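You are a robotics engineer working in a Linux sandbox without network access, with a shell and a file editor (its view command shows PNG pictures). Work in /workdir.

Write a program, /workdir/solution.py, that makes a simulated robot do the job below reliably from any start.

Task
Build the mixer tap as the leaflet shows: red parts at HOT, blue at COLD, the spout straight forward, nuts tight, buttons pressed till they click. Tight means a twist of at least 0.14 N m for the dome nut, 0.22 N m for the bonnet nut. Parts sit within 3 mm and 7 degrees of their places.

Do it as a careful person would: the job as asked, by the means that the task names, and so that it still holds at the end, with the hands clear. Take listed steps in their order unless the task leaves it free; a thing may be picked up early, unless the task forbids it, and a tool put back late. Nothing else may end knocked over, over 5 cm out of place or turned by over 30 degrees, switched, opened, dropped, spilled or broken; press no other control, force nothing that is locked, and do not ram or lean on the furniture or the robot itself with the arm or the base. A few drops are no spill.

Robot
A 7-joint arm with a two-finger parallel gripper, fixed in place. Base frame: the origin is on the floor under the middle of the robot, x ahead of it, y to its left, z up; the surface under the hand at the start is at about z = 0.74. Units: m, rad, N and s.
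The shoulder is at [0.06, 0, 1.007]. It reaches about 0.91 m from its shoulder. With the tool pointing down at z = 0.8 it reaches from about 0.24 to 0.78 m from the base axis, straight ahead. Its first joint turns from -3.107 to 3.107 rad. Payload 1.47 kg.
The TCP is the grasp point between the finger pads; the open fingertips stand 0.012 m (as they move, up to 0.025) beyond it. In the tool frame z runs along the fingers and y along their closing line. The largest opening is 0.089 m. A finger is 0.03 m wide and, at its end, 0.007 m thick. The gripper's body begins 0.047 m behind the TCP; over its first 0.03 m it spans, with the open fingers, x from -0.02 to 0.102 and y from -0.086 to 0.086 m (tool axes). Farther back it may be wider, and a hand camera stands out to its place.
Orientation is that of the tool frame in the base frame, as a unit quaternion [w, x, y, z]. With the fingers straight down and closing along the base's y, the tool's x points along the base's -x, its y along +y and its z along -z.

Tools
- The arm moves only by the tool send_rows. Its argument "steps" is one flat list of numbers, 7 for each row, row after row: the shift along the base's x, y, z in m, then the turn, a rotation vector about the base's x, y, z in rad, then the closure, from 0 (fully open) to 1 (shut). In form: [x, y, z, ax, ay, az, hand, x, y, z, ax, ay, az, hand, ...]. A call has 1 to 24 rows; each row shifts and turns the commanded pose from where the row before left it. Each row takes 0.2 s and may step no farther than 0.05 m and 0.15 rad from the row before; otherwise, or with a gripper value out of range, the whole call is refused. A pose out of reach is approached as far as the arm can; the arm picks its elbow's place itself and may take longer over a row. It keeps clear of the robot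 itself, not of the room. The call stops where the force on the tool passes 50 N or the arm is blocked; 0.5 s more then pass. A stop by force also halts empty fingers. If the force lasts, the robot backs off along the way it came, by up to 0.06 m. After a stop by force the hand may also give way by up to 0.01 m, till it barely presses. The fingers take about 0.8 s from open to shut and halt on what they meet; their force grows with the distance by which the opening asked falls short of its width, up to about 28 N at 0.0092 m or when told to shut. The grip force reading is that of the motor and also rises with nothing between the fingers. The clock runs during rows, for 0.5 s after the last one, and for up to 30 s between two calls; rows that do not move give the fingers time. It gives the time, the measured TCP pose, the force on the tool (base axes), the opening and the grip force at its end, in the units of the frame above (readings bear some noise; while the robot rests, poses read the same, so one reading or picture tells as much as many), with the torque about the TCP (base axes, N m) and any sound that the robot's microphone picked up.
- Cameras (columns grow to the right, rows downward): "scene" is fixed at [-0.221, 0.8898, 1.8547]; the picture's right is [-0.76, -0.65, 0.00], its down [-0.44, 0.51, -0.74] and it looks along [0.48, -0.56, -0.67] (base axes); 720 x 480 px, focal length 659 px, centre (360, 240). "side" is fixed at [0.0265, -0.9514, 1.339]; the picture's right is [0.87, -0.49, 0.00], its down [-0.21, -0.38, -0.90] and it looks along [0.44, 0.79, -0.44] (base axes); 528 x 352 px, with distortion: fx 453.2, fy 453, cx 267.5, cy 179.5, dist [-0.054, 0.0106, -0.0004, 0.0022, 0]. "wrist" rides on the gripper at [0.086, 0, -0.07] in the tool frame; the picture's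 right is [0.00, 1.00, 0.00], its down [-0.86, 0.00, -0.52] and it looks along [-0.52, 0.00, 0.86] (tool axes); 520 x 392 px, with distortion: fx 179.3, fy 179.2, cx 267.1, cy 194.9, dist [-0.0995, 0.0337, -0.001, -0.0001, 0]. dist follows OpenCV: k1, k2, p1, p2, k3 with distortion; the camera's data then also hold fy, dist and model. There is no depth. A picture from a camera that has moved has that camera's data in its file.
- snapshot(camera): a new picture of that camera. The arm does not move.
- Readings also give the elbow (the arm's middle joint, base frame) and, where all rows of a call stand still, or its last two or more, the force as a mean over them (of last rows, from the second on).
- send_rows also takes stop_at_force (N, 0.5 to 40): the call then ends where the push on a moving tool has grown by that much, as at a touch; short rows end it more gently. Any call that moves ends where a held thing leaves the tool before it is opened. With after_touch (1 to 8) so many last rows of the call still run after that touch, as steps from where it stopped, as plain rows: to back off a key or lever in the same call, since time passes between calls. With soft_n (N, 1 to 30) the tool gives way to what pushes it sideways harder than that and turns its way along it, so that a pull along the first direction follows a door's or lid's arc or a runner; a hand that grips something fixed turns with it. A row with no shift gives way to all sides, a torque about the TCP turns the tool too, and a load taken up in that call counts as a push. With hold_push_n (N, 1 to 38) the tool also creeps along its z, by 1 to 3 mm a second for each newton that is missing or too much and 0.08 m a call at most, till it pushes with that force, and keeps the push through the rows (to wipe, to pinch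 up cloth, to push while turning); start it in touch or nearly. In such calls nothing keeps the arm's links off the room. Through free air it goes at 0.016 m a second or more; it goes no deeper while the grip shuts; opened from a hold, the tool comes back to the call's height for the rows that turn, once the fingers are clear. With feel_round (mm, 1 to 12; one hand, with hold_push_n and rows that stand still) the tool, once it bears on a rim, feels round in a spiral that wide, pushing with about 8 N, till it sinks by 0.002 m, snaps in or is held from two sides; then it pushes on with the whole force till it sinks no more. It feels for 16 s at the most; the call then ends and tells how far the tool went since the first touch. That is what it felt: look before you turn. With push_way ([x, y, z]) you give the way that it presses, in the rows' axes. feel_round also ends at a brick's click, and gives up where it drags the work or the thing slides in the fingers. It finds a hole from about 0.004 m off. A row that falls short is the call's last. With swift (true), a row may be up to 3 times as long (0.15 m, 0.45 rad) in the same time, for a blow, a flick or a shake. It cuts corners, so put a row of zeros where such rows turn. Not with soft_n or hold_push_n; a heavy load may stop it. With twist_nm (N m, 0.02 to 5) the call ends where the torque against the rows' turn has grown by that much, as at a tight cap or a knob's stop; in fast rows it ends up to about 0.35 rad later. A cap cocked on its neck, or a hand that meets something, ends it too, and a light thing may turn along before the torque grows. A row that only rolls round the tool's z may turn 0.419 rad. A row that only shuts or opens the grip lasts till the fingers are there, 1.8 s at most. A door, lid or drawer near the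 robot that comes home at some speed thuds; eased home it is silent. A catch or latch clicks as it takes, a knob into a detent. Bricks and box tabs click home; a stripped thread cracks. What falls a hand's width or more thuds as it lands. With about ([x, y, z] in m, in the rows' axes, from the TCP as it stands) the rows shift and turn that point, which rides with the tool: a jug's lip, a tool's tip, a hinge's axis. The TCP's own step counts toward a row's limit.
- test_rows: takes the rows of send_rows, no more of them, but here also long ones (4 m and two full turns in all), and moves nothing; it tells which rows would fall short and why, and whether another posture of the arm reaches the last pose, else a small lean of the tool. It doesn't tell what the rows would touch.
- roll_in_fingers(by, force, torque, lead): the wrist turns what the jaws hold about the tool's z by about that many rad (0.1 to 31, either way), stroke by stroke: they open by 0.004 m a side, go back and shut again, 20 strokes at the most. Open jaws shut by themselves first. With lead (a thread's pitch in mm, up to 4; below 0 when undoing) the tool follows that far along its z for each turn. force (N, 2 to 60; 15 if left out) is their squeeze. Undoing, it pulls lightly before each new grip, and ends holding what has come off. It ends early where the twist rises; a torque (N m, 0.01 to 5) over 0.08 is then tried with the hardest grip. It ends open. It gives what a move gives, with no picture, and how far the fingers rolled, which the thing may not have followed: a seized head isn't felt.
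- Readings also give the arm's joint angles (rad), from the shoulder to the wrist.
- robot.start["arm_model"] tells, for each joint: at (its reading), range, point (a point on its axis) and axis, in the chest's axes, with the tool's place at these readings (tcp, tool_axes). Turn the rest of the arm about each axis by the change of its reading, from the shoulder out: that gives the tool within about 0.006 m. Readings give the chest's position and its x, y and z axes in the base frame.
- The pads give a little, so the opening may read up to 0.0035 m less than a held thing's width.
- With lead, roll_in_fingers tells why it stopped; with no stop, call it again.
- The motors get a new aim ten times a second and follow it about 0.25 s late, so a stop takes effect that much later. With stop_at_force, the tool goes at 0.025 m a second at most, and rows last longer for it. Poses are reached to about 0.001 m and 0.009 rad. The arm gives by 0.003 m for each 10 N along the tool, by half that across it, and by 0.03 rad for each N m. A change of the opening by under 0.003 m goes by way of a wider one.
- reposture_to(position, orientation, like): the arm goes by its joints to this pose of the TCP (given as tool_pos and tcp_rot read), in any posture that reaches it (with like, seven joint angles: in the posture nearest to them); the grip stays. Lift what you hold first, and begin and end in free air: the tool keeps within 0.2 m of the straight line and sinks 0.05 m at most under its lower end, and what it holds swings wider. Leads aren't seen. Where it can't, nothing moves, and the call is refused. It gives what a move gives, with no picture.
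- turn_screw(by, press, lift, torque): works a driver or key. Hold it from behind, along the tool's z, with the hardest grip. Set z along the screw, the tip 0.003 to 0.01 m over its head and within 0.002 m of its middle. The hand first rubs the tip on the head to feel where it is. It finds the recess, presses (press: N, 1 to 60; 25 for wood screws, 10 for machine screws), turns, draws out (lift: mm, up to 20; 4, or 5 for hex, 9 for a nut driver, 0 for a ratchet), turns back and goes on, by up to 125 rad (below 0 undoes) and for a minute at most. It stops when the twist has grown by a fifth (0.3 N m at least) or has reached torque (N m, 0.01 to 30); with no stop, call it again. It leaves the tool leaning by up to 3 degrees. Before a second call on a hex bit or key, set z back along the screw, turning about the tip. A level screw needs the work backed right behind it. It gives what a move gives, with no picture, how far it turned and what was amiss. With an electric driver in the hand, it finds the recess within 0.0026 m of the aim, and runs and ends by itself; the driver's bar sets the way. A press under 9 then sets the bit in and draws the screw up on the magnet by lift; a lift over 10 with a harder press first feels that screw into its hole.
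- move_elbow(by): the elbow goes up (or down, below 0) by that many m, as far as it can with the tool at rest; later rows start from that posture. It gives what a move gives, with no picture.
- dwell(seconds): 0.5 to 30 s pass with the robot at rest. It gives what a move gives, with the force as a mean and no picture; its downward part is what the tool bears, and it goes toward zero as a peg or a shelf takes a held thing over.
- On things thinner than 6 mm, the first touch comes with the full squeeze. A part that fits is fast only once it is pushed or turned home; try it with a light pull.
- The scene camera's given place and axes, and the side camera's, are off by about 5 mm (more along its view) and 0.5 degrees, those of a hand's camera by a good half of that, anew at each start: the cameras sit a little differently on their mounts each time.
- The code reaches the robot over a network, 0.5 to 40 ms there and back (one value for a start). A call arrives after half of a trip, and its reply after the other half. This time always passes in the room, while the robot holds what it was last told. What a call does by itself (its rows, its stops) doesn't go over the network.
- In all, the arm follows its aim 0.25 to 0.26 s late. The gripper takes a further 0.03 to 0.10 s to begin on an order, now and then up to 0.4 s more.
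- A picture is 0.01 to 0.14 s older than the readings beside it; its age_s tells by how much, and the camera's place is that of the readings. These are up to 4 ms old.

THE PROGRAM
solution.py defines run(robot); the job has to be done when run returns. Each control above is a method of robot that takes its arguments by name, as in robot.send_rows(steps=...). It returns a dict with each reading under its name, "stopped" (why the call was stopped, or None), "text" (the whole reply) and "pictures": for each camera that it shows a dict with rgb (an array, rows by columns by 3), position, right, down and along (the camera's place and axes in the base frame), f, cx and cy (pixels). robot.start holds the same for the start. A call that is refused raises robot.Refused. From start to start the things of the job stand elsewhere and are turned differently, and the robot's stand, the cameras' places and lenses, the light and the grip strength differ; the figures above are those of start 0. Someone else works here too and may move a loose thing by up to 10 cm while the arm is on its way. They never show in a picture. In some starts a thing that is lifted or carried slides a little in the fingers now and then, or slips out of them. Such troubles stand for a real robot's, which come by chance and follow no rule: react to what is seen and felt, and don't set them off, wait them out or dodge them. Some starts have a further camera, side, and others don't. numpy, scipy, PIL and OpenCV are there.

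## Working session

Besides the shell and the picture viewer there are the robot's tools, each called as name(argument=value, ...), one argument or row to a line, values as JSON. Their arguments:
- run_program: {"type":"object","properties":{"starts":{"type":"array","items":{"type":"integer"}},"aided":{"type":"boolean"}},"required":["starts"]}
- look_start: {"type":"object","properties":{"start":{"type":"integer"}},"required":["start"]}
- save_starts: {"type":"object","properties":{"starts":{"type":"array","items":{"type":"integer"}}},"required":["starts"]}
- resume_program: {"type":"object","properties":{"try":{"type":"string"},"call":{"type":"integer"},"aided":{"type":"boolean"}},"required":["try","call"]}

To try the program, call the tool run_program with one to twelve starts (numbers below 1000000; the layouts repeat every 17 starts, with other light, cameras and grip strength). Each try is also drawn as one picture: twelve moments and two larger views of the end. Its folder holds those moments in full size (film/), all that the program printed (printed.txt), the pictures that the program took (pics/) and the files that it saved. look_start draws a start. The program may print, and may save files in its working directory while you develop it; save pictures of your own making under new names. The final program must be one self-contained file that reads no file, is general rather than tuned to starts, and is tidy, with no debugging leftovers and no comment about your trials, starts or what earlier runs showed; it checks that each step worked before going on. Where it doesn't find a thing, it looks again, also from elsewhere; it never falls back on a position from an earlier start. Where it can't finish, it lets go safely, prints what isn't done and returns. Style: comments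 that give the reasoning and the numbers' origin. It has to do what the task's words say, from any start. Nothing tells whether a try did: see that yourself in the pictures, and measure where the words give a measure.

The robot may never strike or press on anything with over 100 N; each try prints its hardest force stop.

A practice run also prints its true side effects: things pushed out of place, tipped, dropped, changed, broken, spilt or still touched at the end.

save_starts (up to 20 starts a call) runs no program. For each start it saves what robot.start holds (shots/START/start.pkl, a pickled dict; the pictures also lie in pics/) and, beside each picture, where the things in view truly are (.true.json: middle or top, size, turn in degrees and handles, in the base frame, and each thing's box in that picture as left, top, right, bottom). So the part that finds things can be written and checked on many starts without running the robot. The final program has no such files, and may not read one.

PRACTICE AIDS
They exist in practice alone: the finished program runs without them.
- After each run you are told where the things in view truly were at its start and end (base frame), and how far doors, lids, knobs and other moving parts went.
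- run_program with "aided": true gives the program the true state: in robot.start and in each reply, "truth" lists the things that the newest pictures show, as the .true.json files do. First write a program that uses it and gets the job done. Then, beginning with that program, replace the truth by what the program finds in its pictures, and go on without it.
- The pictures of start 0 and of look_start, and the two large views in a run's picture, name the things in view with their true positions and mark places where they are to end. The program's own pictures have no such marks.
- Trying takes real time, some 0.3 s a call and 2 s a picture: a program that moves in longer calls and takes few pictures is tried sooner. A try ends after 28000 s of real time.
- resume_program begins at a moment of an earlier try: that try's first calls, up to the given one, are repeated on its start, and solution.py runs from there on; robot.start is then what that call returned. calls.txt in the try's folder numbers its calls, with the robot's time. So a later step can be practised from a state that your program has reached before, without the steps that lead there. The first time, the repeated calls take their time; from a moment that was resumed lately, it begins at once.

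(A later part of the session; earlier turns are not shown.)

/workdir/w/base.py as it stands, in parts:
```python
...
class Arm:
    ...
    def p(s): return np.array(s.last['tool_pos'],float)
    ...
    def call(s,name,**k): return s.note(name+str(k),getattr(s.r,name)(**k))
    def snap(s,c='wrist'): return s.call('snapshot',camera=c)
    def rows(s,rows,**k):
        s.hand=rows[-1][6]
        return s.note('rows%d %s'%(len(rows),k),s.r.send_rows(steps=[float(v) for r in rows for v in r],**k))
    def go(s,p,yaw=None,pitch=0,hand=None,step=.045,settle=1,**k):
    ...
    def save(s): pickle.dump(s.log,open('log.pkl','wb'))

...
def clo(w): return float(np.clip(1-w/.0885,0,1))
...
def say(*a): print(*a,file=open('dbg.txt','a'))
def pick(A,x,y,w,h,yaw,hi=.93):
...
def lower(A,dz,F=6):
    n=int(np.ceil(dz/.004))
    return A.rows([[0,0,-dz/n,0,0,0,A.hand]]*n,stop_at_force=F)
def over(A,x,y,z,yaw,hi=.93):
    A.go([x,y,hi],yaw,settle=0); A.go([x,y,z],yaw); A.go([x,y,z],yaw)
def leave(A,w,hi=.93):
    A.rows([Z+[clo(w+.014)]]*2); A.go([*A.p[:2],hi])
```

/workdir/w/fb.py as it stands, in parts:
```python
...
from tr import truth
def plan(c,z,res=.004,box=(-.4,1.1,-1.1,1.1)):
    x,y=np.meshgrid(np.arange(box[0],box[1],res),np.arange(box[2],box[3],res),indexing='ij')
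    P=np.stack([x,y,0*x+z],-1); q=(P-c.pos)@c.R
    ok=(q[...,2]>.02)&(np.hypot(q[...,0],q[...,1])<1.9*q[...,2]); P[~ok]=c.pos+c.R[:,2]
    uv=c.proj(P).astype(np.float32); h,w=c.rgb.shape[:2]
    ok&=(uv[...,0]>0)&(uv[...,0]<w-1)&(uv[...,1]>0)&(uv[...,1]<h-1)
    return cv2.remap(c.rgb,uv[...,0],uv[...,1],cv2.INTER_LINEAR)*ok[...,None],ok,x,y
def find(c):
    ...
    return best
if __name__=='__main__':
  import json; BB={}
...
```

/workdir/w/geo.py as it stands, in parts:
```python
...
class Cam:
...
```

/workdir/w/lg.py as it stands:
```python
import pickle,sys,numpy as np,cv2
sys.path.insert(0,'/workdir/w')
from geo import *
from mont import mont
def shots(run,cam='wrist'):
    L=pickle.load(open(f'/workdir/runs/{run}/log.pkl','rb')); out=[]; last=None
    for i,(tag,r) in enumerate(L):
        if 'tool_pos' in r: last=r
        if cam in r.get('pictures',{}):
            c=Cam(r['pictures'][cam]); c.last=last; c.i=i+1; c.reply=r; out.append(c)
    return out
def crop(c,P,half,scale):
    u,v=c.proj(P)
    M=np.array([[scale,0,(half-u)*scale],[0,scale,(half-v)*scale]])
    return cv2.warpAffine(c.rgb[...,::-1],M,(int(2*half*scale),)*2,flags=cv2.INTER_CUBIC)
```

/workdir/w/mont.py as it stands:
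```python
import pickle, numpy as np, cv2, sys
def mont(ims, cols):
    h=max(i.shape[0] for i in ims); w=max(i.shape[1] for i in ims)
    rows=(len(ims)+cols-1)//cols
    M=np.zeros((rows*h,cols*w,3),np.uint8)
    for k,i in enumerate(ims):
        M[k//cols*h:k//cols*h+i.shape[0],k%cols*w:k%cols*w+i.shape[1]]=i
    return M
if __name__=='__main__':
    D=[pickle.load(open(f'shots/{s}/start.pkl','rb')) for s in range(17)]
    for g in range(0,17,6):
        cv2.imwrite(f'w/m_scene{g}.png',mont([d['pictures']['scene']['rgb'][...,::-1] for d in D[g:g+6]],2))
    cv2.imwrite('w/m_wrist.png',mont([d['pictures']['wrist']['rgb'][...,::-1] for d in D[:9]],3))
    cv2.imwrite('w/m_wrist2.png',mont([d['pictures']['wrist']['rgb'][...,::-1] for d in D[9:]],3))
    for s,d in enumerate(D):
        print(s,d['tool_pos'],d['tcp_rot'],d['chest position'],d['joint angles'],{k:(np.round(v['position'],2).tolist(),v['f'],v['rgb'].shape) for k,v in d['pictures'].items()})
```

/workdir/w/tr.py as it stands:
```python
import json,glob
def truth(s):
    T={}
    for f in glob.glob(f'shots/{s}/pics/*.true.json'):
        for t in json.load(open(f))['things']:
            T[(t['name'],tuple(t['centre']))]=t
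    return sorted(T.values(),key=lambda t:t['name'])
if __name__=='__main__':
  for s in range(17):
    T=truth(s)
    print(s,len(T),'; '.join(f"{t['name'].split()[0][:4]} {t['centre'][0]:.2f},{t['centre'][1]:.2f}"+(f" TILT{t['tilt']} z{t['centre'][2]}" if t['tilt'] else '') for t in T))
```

```bash
cd /workdir; R=$(ls -d runs/* | tail -1); echo $R; cut -c1-260 $R/dbg.txt | sed -E 's/time: [0-9.]+; //; s/tcp_rot: \[[^]]*\]; //'; cd w; python3 -c "
from lg import *
S=shots('$(basename $R)')
cv2.imwrite('t.png',mont([c.rgb[60:330,110:430,::-1] for c in S],5))
"
```

```text
runs/008_start0
1 rows24 {} | tool_pos: [0.4488, -0.1505, 0.9504]; ft_force: [0.9, -0.6, -0.4]; moment: [-0.01, -0.06, -0.01]; opening: 0.0885; grasp_force: 0.0
== pick 0.3726 -0.0231
2 rows4 {} | tool_pos: [0.3733, -0.0234, 0.9295]; ft_force: [-0.2, 0.4, 0.6]; moment: [0.01, 0.0, -0.01]; opening: 0.0572; grasp_force: 0.1
3 rows5 {} | tool_pos: [0.372, -0.0257, 0.7649]; ft_force: [-0.4, -0.9, 0.1]; moment: [0.0, -0.04, -0.02]; opening: 0.0572; grasp_force: 0.0
4 rows2 {} | tool_pos: [0.3729, -0.0227, 0.7662]; ft_force: [-0.3, -0.2, 0.0]; moment: [0.02, 0.01, -0.04]; opening: 0.0572; grasp_force: 0.0
5 rows2 {} | tool_pos: [0.3728, -0.0227, 0.7661]; ft_force: [0.2, -0.3, -0.2]; mean force: [-0.17, 0.05, 0.0]; moment: [0.02, -0.02, 0.01]; opening: 0.0369; grasp_force: 27.4
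6 rows4 {} | tool_pos: [0.3716, -0.0196, 0.9295]; ft_force: [0.4, -0.4, 1.2]; moment: [-0.01, 0.0, -0.01]; opening: 0.0369; grasp_force: 27.9
offset [-0.0002 -0.0004 -0.0261]
7 snapshot{'camera': 'wrist'} | taken
8 rows4 {} | tool_pos: [0.499, 0.0282, 0.9306]; ft_force: [-0.1, -0.7, -1.0]; moment: [0.02, -0.01, 0.0]; opening: 0.0369; grasp_force: 27.1
9 rows2 {} | tool_pos: [0.5005, 0.0294, 0.9019]; ft_force: [0.3, 0.0, -0.3]; moment: [0.02, -0.02, -0.02]; opening: 0.0369; grasp_force: 27.8
10 rows2 {} | tool_pos: [0.4996, 0.0302, 0.903]; ft_force: [-1.1, 0.3, 0.0]; moment: [0.01, 0.02, 0.0]; opening: 0.0369; grasp_force: 27.4
11 rows19 {'stop_at_force': 6} | tool_pos: [0.5001, 0.0294, 0.8837]; ft_force: [-0.5, 0.6, 0.3]; moment: [-0.01, 0.01, 0.02]; opening: 0.0369; grasp_force: 27.6; stopped in row 7: F
ring bottom 0.8576
12 snapshot{'camera': 'wrist'} | taken
13 rows2 {} | tool_pos: [0.4993, 0.0302, 0.8837]; ft_force: [-0.3, -0.3, 1.2]; mean force: [-0.18, -0.09, 0.0]; moment: [-0.01, -0.01, 0.02]; opening: 0.0508; grasp_force: 0.1
14 rows3 {} | tool_pos: [0.5001, 0.0296, 0.932]; ft_force: [0.6, -0.2, 0.2]; moment: [-0.02, 0.06, -0.02]; opening: 0.0508; grasp_force: 0.1
15 snapshot{'camera': 'wrist'} | taken
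== pick 0.4604 -0.2758
16 rows7 {} | tool_pos: [0.4571, -0.2764, 0.9292]; ft_force: [-0.1, -0.3, -0.1]; moment: [0.01, 0.03, 0.02]; opening: 0.0571; grasp_force: 0.0
17 rows5 {} | tool_pos: [0.4622, -0.2735, 0.7679]; ft_force: [0.2, 0.1, -0.3]; moment: [0.02, 0.02, -0.03]; opening: 0.0571; grasp_force: 0.1
18 rows2 {} | tool_pos: [0.4612, -0.2762, 0.7711]; ft_force: [0.7, -0.9, -0.3]; moment: [0.0, -0.02, 0.01]; opening: 0.0571; grasp_force: 0.1
19 rows2 {} | tool_pos: [0.4611, -0.2761, 0.7711]; ft_force: [-0.4, 0.6, -0.2]; mean force: [0.18, 0.12, 0.24]; moment: [-0.01, 0.01, -0.02]; opening: 0.0368; grasp_force: 27.9
20 rows4 {} | tool_pos: [0.4607, -0.2781, 0.9313]; ft_force: [-0.3, 0.6, -1.8]; moment: [0.02, -0.06, 0.02]; opening: 0.0368; grasp_force: 28.0
offset [-0.0007  0.0003 -0.0311]
21 snapshot{'camera': 'wrist'} | taken
22 rows7 {} | tool_pos: [0.4959, -0.0035, 0.9314]; ft_force: [0.1, 3.8, 0.2]; moment: [-0.42, -0.03, 0.03]; opening: 0.0; grasp_force: 21.0; heard: thud; stopped in row 7: the held thing left the tool; the comma
23 rows2 {} | tool_pos: [0.5001, 0.0216, 0.9058]; ft_force: [-0.1, 0.3, 1.1]; moment: [-0.03, 0.03, -0.01]; opening: 0.0; grasp_force: 20.5
24 rows2 {} | tool_pos: [0.4999, 0.0303, 0.9071]; ft_force: [0.9, 0.2, -0.4]; moment: [0.01, 0.0, -0.01]; opening: 0.0; grasp_force: 20.2
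25 snapshot{'camera': 'side'} | taken
26 rows17 {'stop_at_force': 6} | tool_pos: [0.4996, 0.0315, 0.8962]; ft_force: [-1.5, -0.1, 0.7]; moment: [-0.02, -0.01, -0.03]; opening: 0.0; grasp_force: 20.0; stopped in row 5: F
spout bottom 0.8651
27 snapshot{'camera': 'wrist'} | taken
28 rows2 {} | tool_pos: [0.4988, 0.0311, 0.8959]; ft_force: [-0.2, 1.1, -1.1]; mean force: [-0.24, 0.1, 0.29]; moment: [-0.02, 0.0, -0.01]; opening: 0.0509; grasp_force: 0.1
29 rows2 {} | tool_pos: [0.4988, 0.0301, 0.9303]; ft_force: [1.2, 0.1, 0.0]; moment: [0.04, -0.01, 0.02]; opening: 0.0509; grasp_force: 0.1
30 snapshot{'camera': 'wrist'} | taken
== pick 0.2966 -0.1111
31 rows6 {} | tool_pos: [0.2986, -0.1119, 0.9334]; ft_force: [-0.6, 0.0, -0.7]; moment: [-0.01, 0.0, 0.02]; opening: 0.0518; grasp_force: 0.0
32 rows5 {} | tool_pos: [0.2968, -0.1076, 0.7675]; ft_force: [-0.1, 0.5, 0.1]; moment: [0.02, 0.0, 0.01]; opening: 0.0518; grasp_force: 0.0
33 rows2 {} | tool_pos: [0.2967, -0.1122, 0.7686]; ft_force: [-0.4, -0.8, -0.2]; moment: [0.0, 0.0, 0.0]; opening: 0.0518; grasp_force: 0.0
34 rows2 {} | tool_pos: [0.2967, -0.1122, 0.7687]; ft_force: [-0.1, 0.4, -0.7]; mean force: [-0.13, -0.25, 0.1]; moment: [0.0, 0.01, 0.01]; opening: 0.0312; grasp_force: 28.1
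35 rows4 {} | tool_pos: [0.2949, -0.1103, 0.9286]; ft_force: [0.8, 0.7, -0.8]; moment: [0.01, -0.01, 0.01]; opening: 0.0312; grasp_force: 27.7
offset [-0.0001  0.0011 -0.0287]
36 snapshot{'camera': 'wrist'} | taken
37 rows6 {} | tool_pos: [0.5, 0.0282, 0.9298]; ft_force: [0.2, 0.0, 0.3]; moment: [-0.03, 0.01, 0.03]; opening: 0.0312; grasp_force: 27.6
38 rows2 {} | tool_pos: [0.5, 0.0293, 0.9039]; ft_force: [0.4, 0.4, -0.2]; moment: [0.02, 0.01, 0.0]; opening: 0.0312; grasp_force: 27.8
39 rows2 {} | tool_pos: [0.5, 0.0306, 0.9042]; ft_force: [-0.7, -0.8, 0.1]; moment: [-0.02, 0.01, 0.03]; opening: 0.0312; grasp_force: 28.1
40 rows7 {'stop_at_force': 6} | tool_pos: [0.5005, 0.0302, 0.898]; ft_force: [2.0, -0.2, -1.7]; moment: [0.04, -0.07, 0.0]; opening: 0.0308; grasp_force: 28.3; stopped in row 5: F
dome bottom 0.8693
41 snapshot{'camera': 'wrist'} | taken
```

View /workdir/w/t.png

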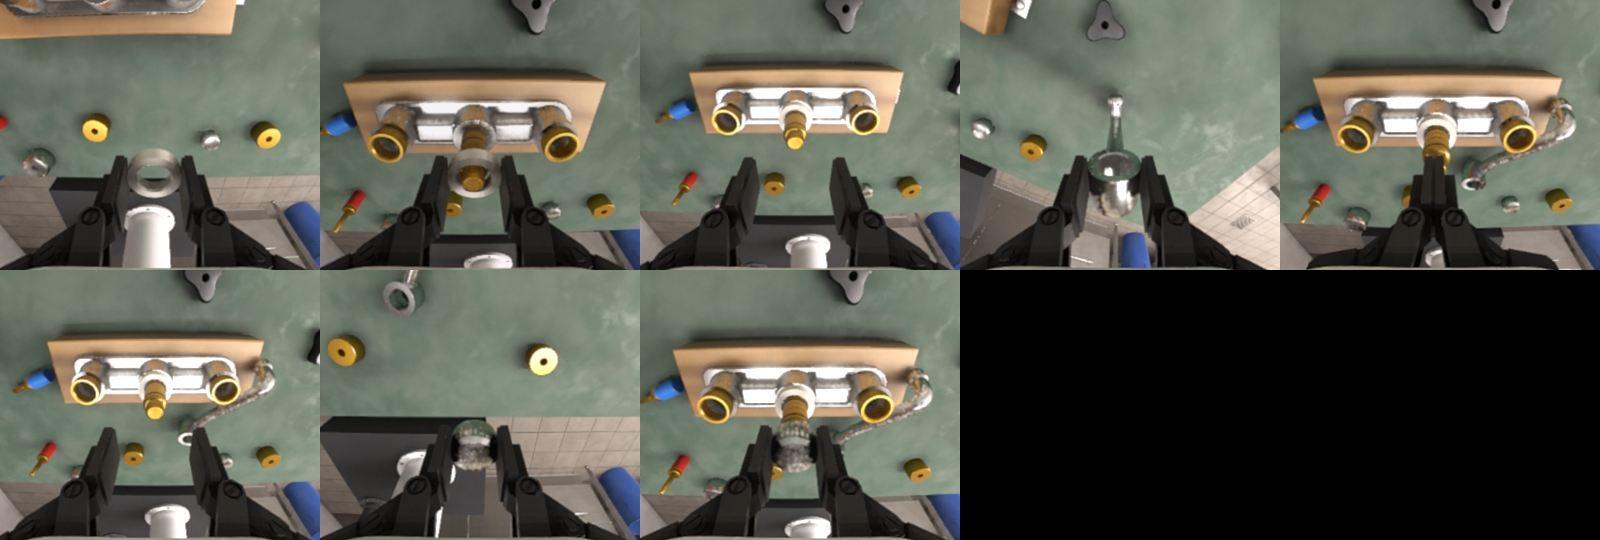

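```bash
cd /workdir; cat > w/dbg.sh <<'E'
#!/bin/bash
cd /workdir; R=$(ls -d runs/* | tail -1); echo $R; sed -E 's/time: [0-9.]+; //; s/tcp_rot: \[[^]]*\]; //; s/tool_pos: //; s/ft_force/f/; s/grasp_force/g/; s/opening/o/; s/moment/m/' $R/dbg.txt | grep -v "^[0-9]* snapshot" | grep -vE "${1:-^[0-9]+ rows[0-9]+ \{\} .*g: [0-9.]+$}" | cut -c1-420; cd w; python3 -c "
from lg import *
S=shots('$(basename $R)')
if S: cv2.imwrite('t.png',mont([c.rgb[60:330,110:430,::-1] for c in S],5))
"
E
chmod +x w/dbg.sh; cat > w/e6.py <<'E'
def feel(A,F=8,w=3,n=10):
    return A.rows([Z+[A.hand]]*n,hold_push_n=F,feel_round=w)
def run(robot):
    A=Arm(robot); bx,by=.4997,.0298
    A.go([0.45,-0.15,0.95],np.pi)
    o=pick(A,.3726,-.0231,.037,.002,np.pi); say('offset',o)
    over(A,bx+.0015,by,.876-o[2],np.pi)
    lower(A,.075,3); say('ring bottom',A.p[2]+o[2])
    feel(A); say('ring bottom',A.p[2]+o[2])
    A.snap(); leave(A,.037); A.snap()
    t=np.radians(31); d=.037
    o=pick(A,.4604-d*np.cos(t),-.2758-d*np.sin(t),.014,.016,np.pi+t); say('offset',o)
    A.call('dwell',seconds=2)
    A.snap()
    over(A,bx-d,by,.876-o[2],np.pi); A.snap()
    lower(A,.065,3); say('spout bottom',A.p[2]+o[2])
    A.snap()
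    feel(A,6); say('spout bottom',A.p[2]+o[2])
    A.snap(); leave(A,.014); A.snap()
    o=pick(A,.2966,-.1111,.032,.004,np.pi); say('offset',o)
    over(A,bx,by,.876-o[2],np.pi)
    lower(A,.025,3); say('dome bottom',A.p[2]+o[2])
    A.snap()
    A.save()
E
cat w/base.py w/e6.py > solution.py
```

```text
(no output)
```

run_program(
  starts=[0],
  aided=true,
)

```text
start 0: the program ran to its end; ended at 75 s after 43 calls; force stops 0; side effects: mixer dome is still touched; picture: runs/009_start0/film.png
truly, at the start (base frame, m): bearing ring middle [0.373, -0.023, 0.745], turned -122.0 degrees; swing spout middle [0.4, -0.312, 0.763], turned -59.0 degrees; valve cartridge middle [0.331, 0.245, 0.777], turned 58.0 degrees; bell cover middle [0.251, 0.197, 0.755], turned -134.0 degrees; three-wing handle middle [0.537, -0.215, 0.75], turned 34.0 degrees; valve cartridge middle [0.475, 0.228, 0.751], turned 22.0 degrees; bell cover middle [0.665, -0.454, 0.755], turned 13.0 degrees; three-wing handle middle [0.614, -0.031, 0.75], turned -46.0 degrees; dome nut middle [0.297, -0.111, 0.75], turned -69.0 degrees; bonnet nut middle [0.324, 0.074, 0.753], turned -176.0 degrees; index button middle [0.626, 0.301, 0.746], turned 144.0 degrees; bonnet nut middle [0.31, -0.201, 0.753], turned -142.0 degrees; index button middle [0.675, 0.421, 0.746], turned 32.0 degrees
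truly, at the end (base frame, m): bearing ring middle [0.501, 0.03, 0.821], turned -113.0 degrees; swing spout middle [0.429, 0.03, 0.847], turned -89.0 degrees; valve cartridge middle [0.331, 0.245, 0.777], turned 58.0 degrees; bell cover middle [0.251, 0.197, 0.755], turned -134.0 degrees; three-wing handle middle [0.537, -0.215, 0.75], turned 34.0 degrees; valve cartridge middle [0.475, 0.228, 0.751], turned 22.0 degrees; bell cover middle [0.665, -0.454, 0.755], turned 13.0 degrees; three-wing handle middle [0.614, -0.031, 0.75], turned -46.0 degrees; dome nut middle [0.5, 0.03, 0.88], turned -74.0 degrees; bonnet nut middle [0.324, 0.074, 0.753], turned -176.0 degrees; index button middle [0.626, 0.301, 0.746], turned 144.0 degrees; bonnet nut middle [0.31, -0.201, 0.753], turned -142.0 degrees; index button middle [0.675, 0.421, 0.746], turned 32.0 degrees; tap leaflet middle [0.766, 0.044, 0.873], turned -89.0 degrees; cartridge block middle [0.545, 0.34, 0.751], turned -90.0 degrees
```

```bash
/workdir/w/dbg.sh
```

```text
runs/009_start0
== pick 0.3726 -0.0231
offset [-0.0002 -0.0004 -0.0261]
10 rows19 {'stop_at_force': 3} | [0.5033, 0.0296, 0.8852]; f: [-0.4, 0.2, -0.8]; m: [-0.01, 0.02, 0.0]; o: 0.0369; g: 27.5; stopped in row 6: F
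ring bottom 0.8591
11 rows10 {'hold_push_n': 8, 'feel_round': 3} | [0.5019, 0.0304, 0.8778]; f: [-1.2, 0.1, 0.3]; mean force: [-2.47, 1.08, 7.35]; m: [-0.05, -0.03, 0.0]; o: 0.0369; g: 27.2; the tool went since the first touch: [-0.0013, 0.0004, -0.0049]; stopped in row 10: it sank and bears again, or is held from two sides; the commanded pose is now the measured one
ring bottom 0.8517
== pick 0.4286848098740218 -0.294856408771672
offset [-0.00071519  0.00024359 -0.0408    ]
21 dwell{'seconds': 2} | [0.4283, -0.2968, 0.9314]; f: [0.5, -0.2, -1.4]; mean force: [-0.09, 0.06, -1.74]; m: [0.02, -0.02, 0.0]; o: 0.0159; g: 28.8
27 rows17 {'stop_at_force': 3} | [0.4631, 0.0308, 0.8663]; f: [0.3, -0.2, -2.4]; m: [-0.02, -0.07, -0.05]; o: 0.0159; g: 27.8; stopped in row 15: F
spout bottom 0.8254999999999999
29 rows10 {'hold_push_n': 6, 'feel_round': 3} | [0.4632, 0.0293, 0.865]; f: [0.1, 1.1, 0.7]; mean force: [-0.12, -0.43, 3.71]; m: [-0.01, -0.03, -0.01]; o: 0.0159; g: 28.2; the tool went since the first touch: [0.0001, -0.0017, -0.0008]; stopped in row 10: it sank and bears again, or is held from two sides; the commanded pose is now the measured one
spout bottom 0.8241999999999999
== pick 0.2966 -0.1111
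offset [ 0.0004  0.0005 -0.029 ]
42 rows7 {'stop_at_force': 3} | [0.5003, 0.0302, 0.8986]; f: [0.5, 0.6, 0.8]; m: [0.0, 0.0, 0.03]; o: 0.0306; g: 28.0; stopped in row 4: F
dome bottom 0.8695999999999999
```

View /workdir/w/t.png

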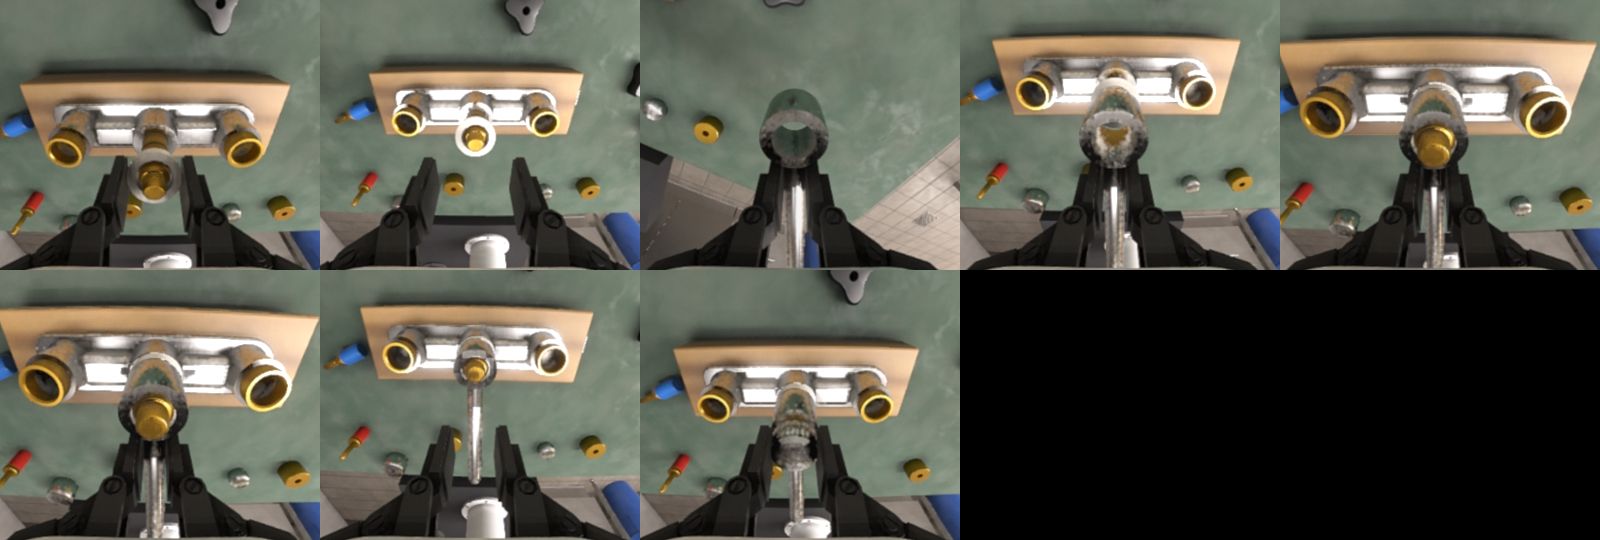

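```bash
cd /workdir; cat >> w/base.py <<'E'
def feel(A,F=8,w=3,n=10):
    return A.rows([Z+[A.hand]]*n,hold_push_n=F,feel_round=w)
def tell(A,name,near=(.5,.03)):
    r=A.snap()
    say([(t['name'],t['centre'],t['yaw'],t['tilt'],t['foot_top_z']) for t in r['truth'] if name in t['name'] and np.hypot(t['centre'][0]-near[0],t['centre'][1]-near[1])<.1])
E
cat > w/e7.py <<'E'
def run(robot):
    A=Arm(robot); A.hand=1
    for i in range(4):
        A.call('roll_in_fingers',by=12,force=15,torque=0.2,lead=1.5)
        tell(A,'dome')
    A.save()
E
cat w/base.py w/e7.py > solution.py
```

```text
(no output)
```

resume_program(
  try="009_start0",
  call=42,
  aided=true,
)

```text
start 0: the program ran to its end; ended at 237 s after 8 calls; force stops 0; side effects: none; picture: runs/010_start0/film.png
truly, at the start (base frame, m): bearing ring middle [0.373, -0.023, 0.745], turned -122.0 degrees; swing spout middle [0.4, -0.312, 0.763], turned -59.0 degrees; valve cartridge middle [0.331, 0.245, 0.777], turned 58.0 degrees; bell cover middle [0.251, 0.197, 0.755], turned -134.0 degrees; three-wing handle middle [0.537, -0.215, 0.75], turned 34.0 degrees; valve cartridge middle [0.475, 0.228, 0.751], turned 22.0 degrees; bell cover middle [0.665, -0.454, 0.755], turned 13.0 degrees; three-wing handle middle [0.614, -0.031, 0.75], turned -46.0 degrees; dome nut middle [0.297, -0.111, 0.75], turned -69.0 degrees; bonnet nut middle [0.324, 0.074, 0.753], turned -176.0 degrees; index button middle [0.626, 0.301, 0.746], turned 144.0 degrees; bonnet nut middle [0.31, -0.201, 0.753], turned -142.0 degrees; index button middle [0.675, 0.421, 0.746], turned 32.0 degrees
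truly, at the end (base frame, m): bearing ring middle [0.501, 0.03, 0.821], turned -114.0 degrees; swing spout middle [0.429, 0.032, 0.848], turned -92.0 degrees; valve cartridge middle [0.331, 0.245, 0.777], turned 58.0 degrees; bell cover middle [0.251, 0.197, 0.755], turned -134.0 degrees; three-wing handle middle [0.537, -0.215, 0.75], turned 34.0 degrees; valve cartridge middle [0.475, 0.228, 0.751], turned 22.0 degrees; bell cover middle [0.665, -0.454, 0.755], turned 13.0 degrees; three-wing handle middle [0.614, -0.031, 0.75], turned -46.0 degrees; dome nut middle [0.5, 0.03, 0.871], turned -70.0 degrees; bonnet nut middle [0.324, 0.074, 0.753], turned -176.0 degrees; index button middle [0.626, 0.301, 0.746], turned 144.0 degrees; bonnet nut middle [0.31, -0.201, 0.753], turned -142.0 degrees; index button middle [0.675, 0.421, 0.746], turned 32.0 degrees; tap leaflet middle [0.766, 0.044, 0.873], turned -89.0 degrees; cartridge block middle [0.545, 0.34, 0.751], turned -90.0 degrees
```

```bash
/workdir/w/dbg.sh; cd /workdir; cat $(ls -d runs/* | tail -1)/dbg.txt | cut -c1-700 | head -3
```

```text
runs/010_start0
1 roll_in_fingers{'by': 12, 'force': 15, 'torque': 0.2, 'lead': 1.5} | [0.5005, 0.0306, 0.8959]; f: [0.4, 0.6, 0.0]; mean force: [0.01, -0.07, 0.29]; m: [-0.02, 0.0, 0.03]; o: 0.0468; g: 0.0; fingers rolled: 12.008; strokes: 5
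[('dome nut', [0.5, 0.03, 0.877], -42.0, 0, [0.867, 0.888])]
3 roll_in_fingers{'by': 12, 'force': 15, 'torque': 0.2, 'lead': 1.5} | [0.4996, 0.03, 0.8927]; f: [-0.4, 0.2, -0.3]; mean force: [-0.04, -0.16, -0.06]; m: [-0.01, -0.01, 0.0]; o: 0.0462; g: 0.0; fingers rolled: 12.008; strokes: 5
[('dome nut', [0.5, 0.03, 0.874], -10.0, 0, [0.864, 0.885])]
5 roll_in_fingers{'by': 12, 'force': 15, 'torque': 0.2, 'lead': 1.5} | [0.4996, 0.0297, 0.8896]; f: [-0.3, 0.1, 0.6]; mean force: [-0.25, 0.02, -0.09]; m: [0.02, 0.01, -0.02]; o: 0.0462; g: 0.2; fingers rolled: 12.008; strokes: 5
[('dome nut', [0.5, 0.03, 0.872], 22.0, 0, [0.861, 0.882])]
7 roll_in_fingers{'by': 12, 'force': 15, 'torque': 0.2, 'lead': 1.5} | [0.4994, 0.0299, 0.8896]; f: [-0.3, -0.5, 0.5]; mean force: [0.02, 0.1, 0.09]; m: [0.0, 0.0, -0.03]; o: 0.0465; g: 0.1; fingers rolled: 1.536; strokes: 3; stopped: the twist at the wrist rose to the torque asked for
[('dome nut', [0.5, 0.03, 0.871], -70.0, 0, [0.861, 0.882])]
1 roll_in_fingers{'by': 12, 'force': 15, 'torque': 0.2, 'lead': 1.5} | time: 115.2; tool_pos: [0.5005, 0.0306, 0.8959]; tcp_rot: [0.0, -0.278, 0.961, 0.002]; ft_force: [0.4, 0.6, 0.0]; mean force: [0.01, -0.07, 0.29]; moment: [-0.02, 0.0, 0.03]; opening: 0.0468; grasp_force: 0.0; fingers rolled: 12.008; strokes: 5
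2 snapshot{'camera': 'wrist'} | taken
[('dome nut', [0.5, 0.03, 0.877], -42.0, 0, [0.867, 0.888])]
```

```bash
cd /workdir; cat > w/e8.py <<'E'
def run(robot):
    A=Arm(robot); A.hand=clo(.046)
    A.go(A.p,np.radians(250))
    A.rows([Z+[1]]*2)
    for i in range(12):
        A.rows([[0,0,0,0,0,-.02,1]]*2+[Z+[1]]*3); say('yaw',np.degrees(A.yaw),A.last['moment'])
    tell(A,'')
    A.rows([Z+[clo(.046)]]*2)
    for tq in (.3,.5,.8):
        A.call('roll_in_fingers',by=2,force=15,torque=tq,lead=1.5)
        tell(A,'')
    A.save()
E
cat w/base.py w/e8.py > solution.py
```

```text
(no output)
```

resume_program(
  try="010_start0",
  call=49,
  aided=true,
)

```text
start 0: the program ran to its end; ended at 296 s after 22 calls; force stops 0; side effects: none; picture: runs/011_start0/film.png
truly, at the start (base frame, m): bearing ring middle [0.373, -0.023, 0.745], turned -122.0 degrees; swing spout middle [0.4, -0.312, 0.763], turned -59.0 degrees; valve cartridge middle [0.331, 0.245, 0.777], turned 58.0 degrees; bell cover middle [0.251, 0.197, 0.755], turned -134.0 degrees; three-wing handle middle [0.537, -0.215, 0.75], turned 34.0 degrees; valve cartridge middle [0.475, 0.228, 0.751], turned 22.0 degrees; bell cover middle [0.665, -0.454, 0.755], turned 13.0 degrees; three-wing handle middle [0.614, -0.031, 0.75], turned -46.0 degrees; dome nut middle [0.297, -0.111, 0.75], turned -69.0 degrees; bonnet nut middle [0.324, 0.074, 0.753], turned -176.0 degrees; index button middle [0.626, 0.301, 0.746], turned 144.0 degrees; bonnet nut middle [0.31, -0.201, 0.753], turned -142.0 degrees; index button middle [0.675, 0.421, 0.746], turned 32.0 degrees
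truly, at the end (base frame, m): bearing ring middle [0.5, 0.03, 0.821], turned -115.0 degrees; swing spout middle [0.429, 0.033, 0.848], turned -93.0 degrees; valve cartridge middle [0.331, 0.245, 0.777], turned 58.0 degrees; bell cover middle [0.251, 0.197, 0.755], turned -134.0 degrees; three-wing handle middle [0.537, -0.215, 0.75], turned 34.0 degrees; valve cartridge middle [0.475, 0.228, 0.751], turned 22.0 degrees; bell cover middle [0.665, -0.454, 0.755], turned 13.0 degrees; three-wing handle middle [0.614, -0.031, 0.75], turned -46.0 degrees; dome nut middle [0.5, 0.03, 0.871], turned -73.0 degrees; bonnet nut middle [0.324, 0.074, 0.753], turned -176.0 degrees; index button middle [0.626, 0.301, 0.746], turned 144.0 degrees; bonnet nut middle [0.31, -0.201, 0.753], turned -142.0 degrees; index button middle [0.675, 0.421, 0.746], turned 32.0 degrees; tap leaflet middle [0.766, 0.044, 0.873], turned -89.0 degrees; cartridge block middle [0.545, 0.34, 0.751], turned -90.0 degrees
```

```bash
/workdir/w/dbg.sh; cd /workdir; tail -12 runs/010_start0/calls.txt
```

```text
runs/011_start0
yaw -112.3337307854608 [-0.02, 0.01, -0.04]
yaw -114.24015950033136 [0.01, 0.01, 0.16]
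yaw -116.24410783183838 [-0.01, -0.01, 0.25]
yaw -118.66190931709676 [-0.01, 0.02, 0.27]
yaw -120.4103210656229 [-0.03, 0.01, 0.43]
yaw -123.02555345621154 [-0.04, 0.0, 0.42]
yaw -125.3840198668338 [-0.01, 0.03, 0.31]
yaw -127.68908479305776 [0.02, 0.03, 0.25]
yaw -130.30522942695592 [0.02, -0.01, 0.23]
yaw -132.35415869233373 [-0.03, -0.03, 0.25]
yaw -134.9717341869884 [-0.02, -0.03, 0.18]
yaw -137.18457140672618 [0.01, -0.02, 0.14]
[('bearing ring', [0.5, 0.03, 0.821], -115.0, 1, [0.816, 0.827]), ('swing spout', [0.429, 0.033, 0.848], -93.0, 2, [0.822, 0.874]), ('dome nut', [0.5, 0.03, 0.871], -73.0, 0, [0.861, 0.882])]
17 roll_in_fingers{'by': 2, 'force': 15, 'torque': 0.3, 'lead': 1.5} | [0.4997, 0.03, 0.8894]; f: [0.7, -0.1, -0.5]; mean force: [-0.02, -0.09, 0.1]; m: [-0.01, 0.03, 0.0]; o: 0.0465; g: 0.0; fingers rolled: 0.192; strokes: 2; stopped: the twist at the wrist rose to the torque asked for
[('bearing ring', [0.5, 0.03, 0.821], -115.0, 1, [0.816, 0.827]), ('swing spout', [0.429, 0.033, 0.848], -93.0, 2, [0.822, 0.874]), ('dome nut', [0.5, 0.03, 0.871], -73.0, 0, [0.861, 0.882])]
19 roll_in_fingers{'by': 2, 'force': 15, 'torque': 0.5, 'lead': 1.5} | [0.5001, 0.0297, 0.8891]; f: [-0.2, 0.0, -0.3]; mean force: [0.13, -0.05, 0.07]; m: [-0.04, 0.02, 0.0]; o: 0.0467; g: 0.1; fingers rolled: 2.007; strokes: 2
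[('bearing ring', [0.5, 0.03, 0.821], -115.0, 1, [0.816, 0.827]), ('swing spout', [0.429, 0.033, 0.848], -93.0, 2, [0.822, 0.874]), ('dome nut', [0.5, 0.03, 0.871], -73.0, 0, [0.861, 0.882])]
21 roll_in_fingers{'by': 2, 'force': 15, 'torque': 0.8, 'lead': 1.5} | [0.5, 0.0302, 0.889]; f: [0.3, -0.3, -0.1]; mean force: [0.16, -0.03, 0.38]; m: [-0.02, 0.0, 0.02]; o: 0.0467; g: 0.1; fingers rolled: 2.007; strokes: 2
[('bearing ring', [0.5, 0.03, 0.821], -115.0, 1, [0.816, 0.827]), ('swing spout', [0.429, 0.033, 0.848], -93.0, 2, [0.822, 0.874]), ('dome nut', [0.5, 0.03, 0.871], -73.0, 0, [0.861, 0.882])]
39 71.4 s send_rows
40 72.3 s send_rows
41 73.2 s send_rows
42 74.5 s send_rows
43 115.2 s roll_in_fingers
44 115.2 s snapshot
45 164.7 s roll_in_fingers
46 164.7 s snapshot
47 213.8 s roll_in_fingers
48 213.8 s snapshot
49 237.4 s roll_in_fingers
50 237.4 s snapshot
```

```bash
cd /workdir; cat > w/base2.py <<'E'
import numpy as np, cv2, pickle, time
from scipy.spatial.transform import Rotation as Rot
def wrap(a): return (a+np.pi)%(2*np.pi)-np.pi
def rot(face,lean=0): return Rot.from_euler('ZY',[face,-lean])*Rot.from_matrix(np.diag([1.,-1,-1]))
def az(p): return np.arctan2(p[1],p[0]-.06)
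def rad(p): return np.hypot(p[1],p[0]-.06)
def polar(a,r,z): return np.array([.06+r*np.cos(a),r*np.sin(a),z])
def say(*a): print(*a,file=open('dbg.txt','a'))
def tip(w): return np.interp(w,[0,.018,.036,.0525,.0708,.0885],[.0244,.0253,.0245,.0225,.0185,.0123])
def clo(w): return float(np.clip(1-w/.0885,0,1))
Z=[0]*6
class Arm:
    def __init__(s,robot,hand=0.):
        s.r=robot; s.last=robot.start; s.hand=hand; s.log=[]; s.t0=time.time()
        s.aim=s.p; s.aR=s.R
    @property
    def p(s): return np.array(s.last['tool_pos'],float)
    @property
    def R(s): q=s.last['tcp_rot']; return Rot.from_quat([*q[1:],q[0]])
    def call(s,name,tag=None,**k):
        t=time.time(); r=getattr(s.r,name)(**k); tag=tag or name+str(k)
        s.last=r if 'tool_pos' in r else s.last
        say(len(s.log)+1,tag,'|','%.1f'%(time.time()-t),'; '.join(x for x in r['text'].split('\n') if not x.startswith(('chest','elbow','joint'))).replace('the force on the tool changed by as much as was asked','F').replace("; the commanded pose now lies on the row's line, as far along as the tool got",''))
        s.log.append((tag,r)); return r
    def snap(s,c='wrist'): return s.call('snapshot',camera=c)
    def rows(s,rows,**k):
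        s.hand=rows[-1][6]
        r=s.call('send_rows','rows%d %s'%(len(rows),k),steps=[float(v) for r in rows for v in r],**k)
        d=np.sum(rows,0)[:3]
        if 'measured one' in r['text'] or 'out of reach' in r['text'] or 'hold_push_n' in k: s.aim=s.p; s.aR=s.R
        elif r['stopped']:
            if np.linalg.norm(d)>1e-6: d=d/np.linalg.norm(d); s.aim=s.aim+d*(d@(s.p-s.aim))
            s.aR=s.R
        else:
            s.aim=s.aim+d
            for w in rows: s.aR=Rot.from_rotvec(w[3:6])*s.aR
        return r
    def go(s,p,face=None,lean=0,hand=None,settle=0,**k):
        hand=s.hand if hand is None else hand
        p=np.array(p,float); p0=s.aim; y=s.aR.apply([0,1,0]); f0=np.arctan2(y[0],-y[1])
        face=f0 if face is None else face
        q7=s.last['joint angles'][6]; rel0=q7+wrap(az(p0)-f0-q7); rel1=wrap(az(p)-face)
        df=az(p)-az(p0)-(rel1-rel0)
        T0=Rot.from_euler('z',-f0)*s.aR; tv=(rot(0,lean)*T0.inv()).as_rotvec()
        L=np.linalg.norm([p[2]-p0[2],rad(p)-rad(p0),(az(p)-az(p0))*max(rad(p),rad(p0))])
        n=int(max(1,np.ceil(L/.048),np.ceil(np.hypot(df,np.linalg.norm(tv))/.145)))
        t=np.arange(n+1)/n
        P=[polar(az(p0)+(az(p)-az(p0))*i,rad(p0)+(rad(p)-rad(p0))*i,p0[2]+(p[2]-p0[2])*i) for i in t]
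        Rs=[Rot.from_euler('z',f0+df*i)*Rot.from_rotvec(tv*i)*T0 for i in t]
        rows=[[*(P[i+1]-P[i]),*(Rs[i+1]*Rs[i].inv()).as_rotvec(),hand] for i in range(n)]+[[0]*6+[hand]]*settle
        for i in range(0,len(rows),24):
            r=s.rows(rows[i:i+24],**k)
            if r['stopped']: break
        return r
    def save(s): pickle.dump(s.log,open('log.pkl','wb')); say('wall',s.t0,time.time())
E
python3 - <<'E'
g=open('/workdir/w/geo.py').read().split('def tri')[0]
f=open('/workdir/w/fb.py').read(); f=f[f.index('def plan'):f.index("if __name__")]
open('/workdir/w/cam_fb.py','w').write(g+f)
E
cat > w/e9.py <<'E'
def run(robot):
    A=Arm(robot)
    _,bx,by,bt=max(find(Cam(p)) for p in robot.start['pictures'].values()); say('body',bx,by,bt)
    b=np.array([bx,by,0]); a=az(b); U=np.array([np.cos(bt),np.sin(bt),0]); V=np.array([-U[1],U[0],0])
    sg=1 if A.last['joint angles'][6]>0 else -1
    A.go(b-.12*U+[0,0,.98],a-sg*2.6,settle=1); A.snap()
    for f in (-sg*1.5,0,sg*1.5):
        A.go(b+[0,0,.92],bt+f,settle=1); A.snap()
    for k,da in enumerate((-.75,0,.75)):
        for r,l in ((.48,0),(.57,.6))[::1 if k%2==0 else -1]:
            A.go(polar(bt*.5+a*.5+da,r,1.0),bt*.5+a*.5+da,l,settle=1); A.snap()
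    T=[t for t in robot.start['truth'] if 'leaf' not in t['name'] and 'block' not in t['name']]
    T.sort(key=lambda t:-az(t['centre']))
    for t in T:
        c=np.array(t['centre']); u,v=(c-b)@U,(c-b)@V
        if 'spout' in t['name']:
            y=np.radians(t['yaw']); c=c+.034*np.array([-np.sin(y),np.cos(y),0]); u,v=(c-b)@U,(c-b)@V
        r=rad(c); l=0; z=.86
        if u>.13 and abs(v)<.33: r-=.1; l=.5; z=.9
        elif r>.69: r=min(r-.07,.76); l=.55; z=.87
        elif abs(u)<.13 and abs(v)<.2: z=.89
        A.go(polar(az(c),r,.91),az(c),l)
        A.go(polar(az(c),r,z),az(c),l,settle=1); A.snap()
        A.go(polar(az(c),r,.91),az(c),l)
    A.go(b-.1*U+[0,0,.93],bt,settle=1)
    for i in range(8):
        A.rows([[0,0,-.003,0,0,0,0]],**({'stop_at_force':3} if i%4>1 else {})); say('err',((A.p-A.aim)*1e3).round(1))
    A.save()
E
cat w/base2.py w/cam_fb.py w/e9.py > solution.py
```

```text
(no output)
```

run_program(
  starts=[1,3,6,15],
  aided=true,
)

```text
start 1: the program ran to its end; ended at 81 s after 81 calls; force stops 0; side effects: none; picture: runs/012_start1/film.png
truly, at the start (base frame, m): bearing ring middle [0.614, 0.327, 0.745], turned 22.0 degrees; swing spout middle [0.858, 0.248, 0.763], turned -72.0 degrees; valve cartridge middle [0.31, 0.523, 0.777], turned 36.0 degrees; bell cover middle [0.172, 0.349, 0.755], turned 83.0 degrees; three-wing handle middle [0.375, 0.312, 0.75], turned 129.0 degrees; valve cartridge middle [0.296, 0.345, 0.777], turned 120.0 degrees; bell cover middle [0.557, 0.145, 0.755], turned 6.0 degrees; three-wing handle middle [0.564, 0.447, 0.75], turned -176.0 degrees; dome nut middle [0.493, 0.189, 0.75], turned 113.0 degrees; bonnet nut middle [0.256, 0.383, 0.753], turned -52.0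 degrees; index button middle [0.149, 0.447, 0.746], turned 158.0 degrees; bonnet nut middle [0.435, 0.209, 0.753], turned 136.0 degrees; index button middle [0.338, 0.709, 0.746], turned -106.0 degrees
truly, at the end (base frame, m): bearing ring middle [0.614, 0.327, 0.745], turned 22.0 degrees; swing spout middle [0.858, 0.248, 0.763], turned -72.0 degrees; valve cartridge middle [0.31, 0.523, 0.777], turned 36.0 degrees; bell cover middle [0.172, 0.349, 0.755], turned 83.0 degrees; three-wing handle middle [0.375, 0.312, 0.75], turned 129.0 degrees; valve cartridge middle [0.296, 0.345, 0.777], turned 120.0 degrees; bell cover middle [0.557, 0.145, 0.755], turned 6.0 degrees; three-wing handle middle [0.564, 0.447, 0.75], turned -176.0 degrees; dome nut middle [0.493, 0.189, 0.75], turned 113.0 degrees; bonnet nut middle [0.256, 0.383, 0.753], turned -52.0 degrees; index button middle [0.149, 0.447, 0.746], turned 158.0 degrees; bonnet nut middle [0.435, 0.209, 0.753], turned 136.0 degrees; index button middle [0.338, 0.709, 0.746], turned -106.0 degrees; cartridge block middle [0.286, 0.626, 0.751], turned -45.0 degrees; tap leaflet middle [0.66, 0.585, 0.873], turned -44.0 degrees

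start 3: the program ran to its end; ended at 81 s after 81 calls; force stops 0; side effects: none; picture: runs/012_start3/film.png
truly, at the start (base frame, m): bearing ring middle [0.37, -0.19, 0.745], turned 114.0 degrees; swing spout middle [0.517, -0.325, 0.763], turned 64.0 degrees; valve cartridge middle [0.805, 0.368, 0.777], turned -59.0 degrees; bell cover middle [0.496, 0.289, 0.755], turned 178.0 degrees; three-wing handle middle [0.431, -0.029, 0.75], turned -100.0 degrees; valve cartridge middle [0.354, 0.256, 0.777], turned 94.0 degrees; bell cover middle [0.679, -0.225, 0.755], turned -53.0 degrees; three-wing handle middle [0.66, -0.037, 0.75], turned 110.0 degrees; dome nut middle [0.315, 0.082, 0.75], turned 31.0 degrees; bonnet nut middle [0.415, 0.313, 0.753], turned -105.0 degrees; index button middle [0.472, 0.364, 0.746], turned -162.0 degrees; bonnet nut middle [0.489, -0.122, 0.753], turned -125.0 degrees; index button middle [0.489, 0.46, 0.746], turned -133.0 degrees
truly, at the end (base frame, m): bearing ring middle [0.37, -0.19, 0.745], turned 114.0 degrees; swing spout middle [0.517, -0.325, 0.763], turned 64.0 degrees; valve cartridge middle [0.805, 0.368, 0.777], turned -59.0 degrees; bell cover middle [0.496, 0.289, 0.755], turned 178.0 degrees; three-wing handle middle [0.431, -0.029, 0.75], turned -100.0 degrees; valve cartridge middle [0.354, 0.256, 0.777], turned 94.0 degrees; bell cover middle [0.679, -0.225, 0.755], turned -53.0 degrees; three-wing handle middle [0.66, -0.037, 0.75], turned 110.0 degrees; dome nut middle [0.315, 0.082, 0.75], turned 31.0 degrees; bonnet nut middle [0.415, 0.313, 0.753], turned -105.0 degrees; index button middle [0.472, 0.364, 0.746], turned -162.0 degrees; bonnet nut middle [0.489,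 -0.122, 0.753], turned -125.0 degrees; index button middle [0.489, 0.46, 0.746], turned -133.0 degrees; tap leaflet middle [0.819, 0.105, 0.873], turned -87.0 degrees; cartridge block middle [0.595, 0.39, 0.751], turned -90.0 degrees

start 6: the program ran to its end; ended at 88 s after 81 calls; force stops 0; side effects: none; picture: runs/012_start6/film.png
truly, at the start (base frame, m): bearing ring middle [0.405, -0.241, 0.745], turned 116.0 degrees; swing spout middle [0.192, -0.634, 0.763], turned -122.0 degrees; valve cartridge middle [0.618, -0.39, 0.777], turned 167.0 degrees; bell cover middle [0.545, -0.12, 0.755], turned -49.0 degrees; three-wing handle middle [0.499, -0.5, 0.75], turned 121.0 degrees; valve cartridge middle [0.677, 0.036, 0.777], turned 56.0 degrees; bell cover middle [0.575, -0.433, 0.755], turned -43.0 degrees; three-wing handle middle [0.444, -0.712, 0.75], turned -88.0 degrees; dome nut middle [0.299, -0.224, 0.75], turned 138.0 degrees; bonnet nut middle [0.512, -0.218, 0.753], turned -144.0 degrees; index button middle [0.741, -0.268, 0.746], turned -137.0 degrees; bonnet nut middle [0.298, -0.466, 0.753], turned -46.0 degrees; index button middle [0.854, -0.194, 0.746], turned -76.0 degrees
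truly, at the end (base frame, m): bearing ring middle [0.405, -0.241, 0.745], turned 116.0 degrees; swing spout middle [0.192, -0.634, 0.763], turned -122.0 degrees; valve cartridge middle [0.618, -0.39, 0.777], turned 167.0 degrees; bell cover middle [0.545, -0.12, 0.755], turned -49.0 degrees; three-wing handle middle [0.499, -0.5, 0.75], turned 121.0 degrees; valve cartridge middle [0.677, 0.036, 0.777], turned 56.0 degrees; bell cover middle [0.575, -0.433, 0.755], turned -43.0 degrees; three-wing handle middle [0.444, -0.712, 0.75], turned -88.0 degrees; dome nut middle [0.299, -0.224, 0.75], turned 138.0 degrees; bonnet nut middle [0.512, -0.218, 0.753], turned -144.0 degrees; index button middle [0.741, -0.268, 0.746], turned -137.0 degrees; bonnet nut middle [0.298, -0.466, 0.753], turned -46.0 degrees; index button middle [0.854, -0.194, 0.746], turned -76.0 degrees; tap leaflet middle [0.674, -0.546, 0.873], turned -132.0 degrees; cartridge block middle [0.732, -0.18, 0.751], turned -135.0 degrees

start 15: the program ran to its end; ended at 83 s after 81 calls; force stops 0; side effects: none; picture: runs/012_start15/film.png
truly, at the start (base frame, m): bearing ring middle [0.24, 0.694, 0.745], turned -13.0 degrees; swing spout middle [0.755, 0.182, 0.763], turned -73.0 degrees; valve cartridge middle [0.203, 0.641, 0.777], turned 139.0 degrees; bell cover middle [0.165, 0.59, 0.755], turned 119.0 degrees; three-wing handle middle [0.601, 0.218, 0.75], turned -106.0 degrees; valve cartridge middle [0.289, 0.547, 0.777], turned -97.0 degrees; bell cover middle [0.52, 0.34, 0.755], turned -127.0 degrees; three-wing handle middle [0.656, 0.305, 0.75], turned -34.0 degrees; dome nut middle [0.354, 0.469, 0.75], turned -166.0 degrees; bonnet nut middle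 [0.263, 0.484, 0.753], turned -5.0 degrees; index button middle [0.142, 0.712, 0.746], turned 169.0 degrees; bonnet nut middle [0.437, 0.361, 0.753], turned 148.0 degrees; index button middle [0.078, 0.69, 0.746], turned -169.0 degrees
truly, at the end (base frame, m): bearing ring middle [0.24, 0.694, 0.745], turned -13.0 degrees; swing spout middle [0.755, 0.182, 0.763], turned -73.0 degrees; valve cartridge middle [0.203, 0.641, 0.777], turned 139.0 degrees; bell cover middle [0.165, 0.59, 0.755], turned 119.0 degrees; three-wing handle middle [0.601, 0.218, 0.75], turned -106.0 degrees; valve cartridge middle [0.289, 0.547, 0.777], turned -97.0 degrees; bell cover middle [0.52, 0.34, 0.755], turned -127.0 degrees; three-wing handle middle [0.656, 0.305, 0.75], turned -34.0 degrees; dome nut middle [0.354, 0.469, 0.75], turned -166.0 degrees; bonnet nut middle [0.263, 0.484, 0.753], turned -5.0 degrees; index button middle [0.142, 0.712, 0.746], turned 169.0 degrees; bonnet nut middle [0.437, 0.361, 0.753], turned 148.0 degrees; index button middle [0.078, 0.69, 0.746], turned -169.0 degrees; tap leaflet middle [0.589, 0.687, 0.873], turned -43.0 degrees; cartridge block middle [0.251, 0.803, 0.751], turned -45.0 degrees
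```

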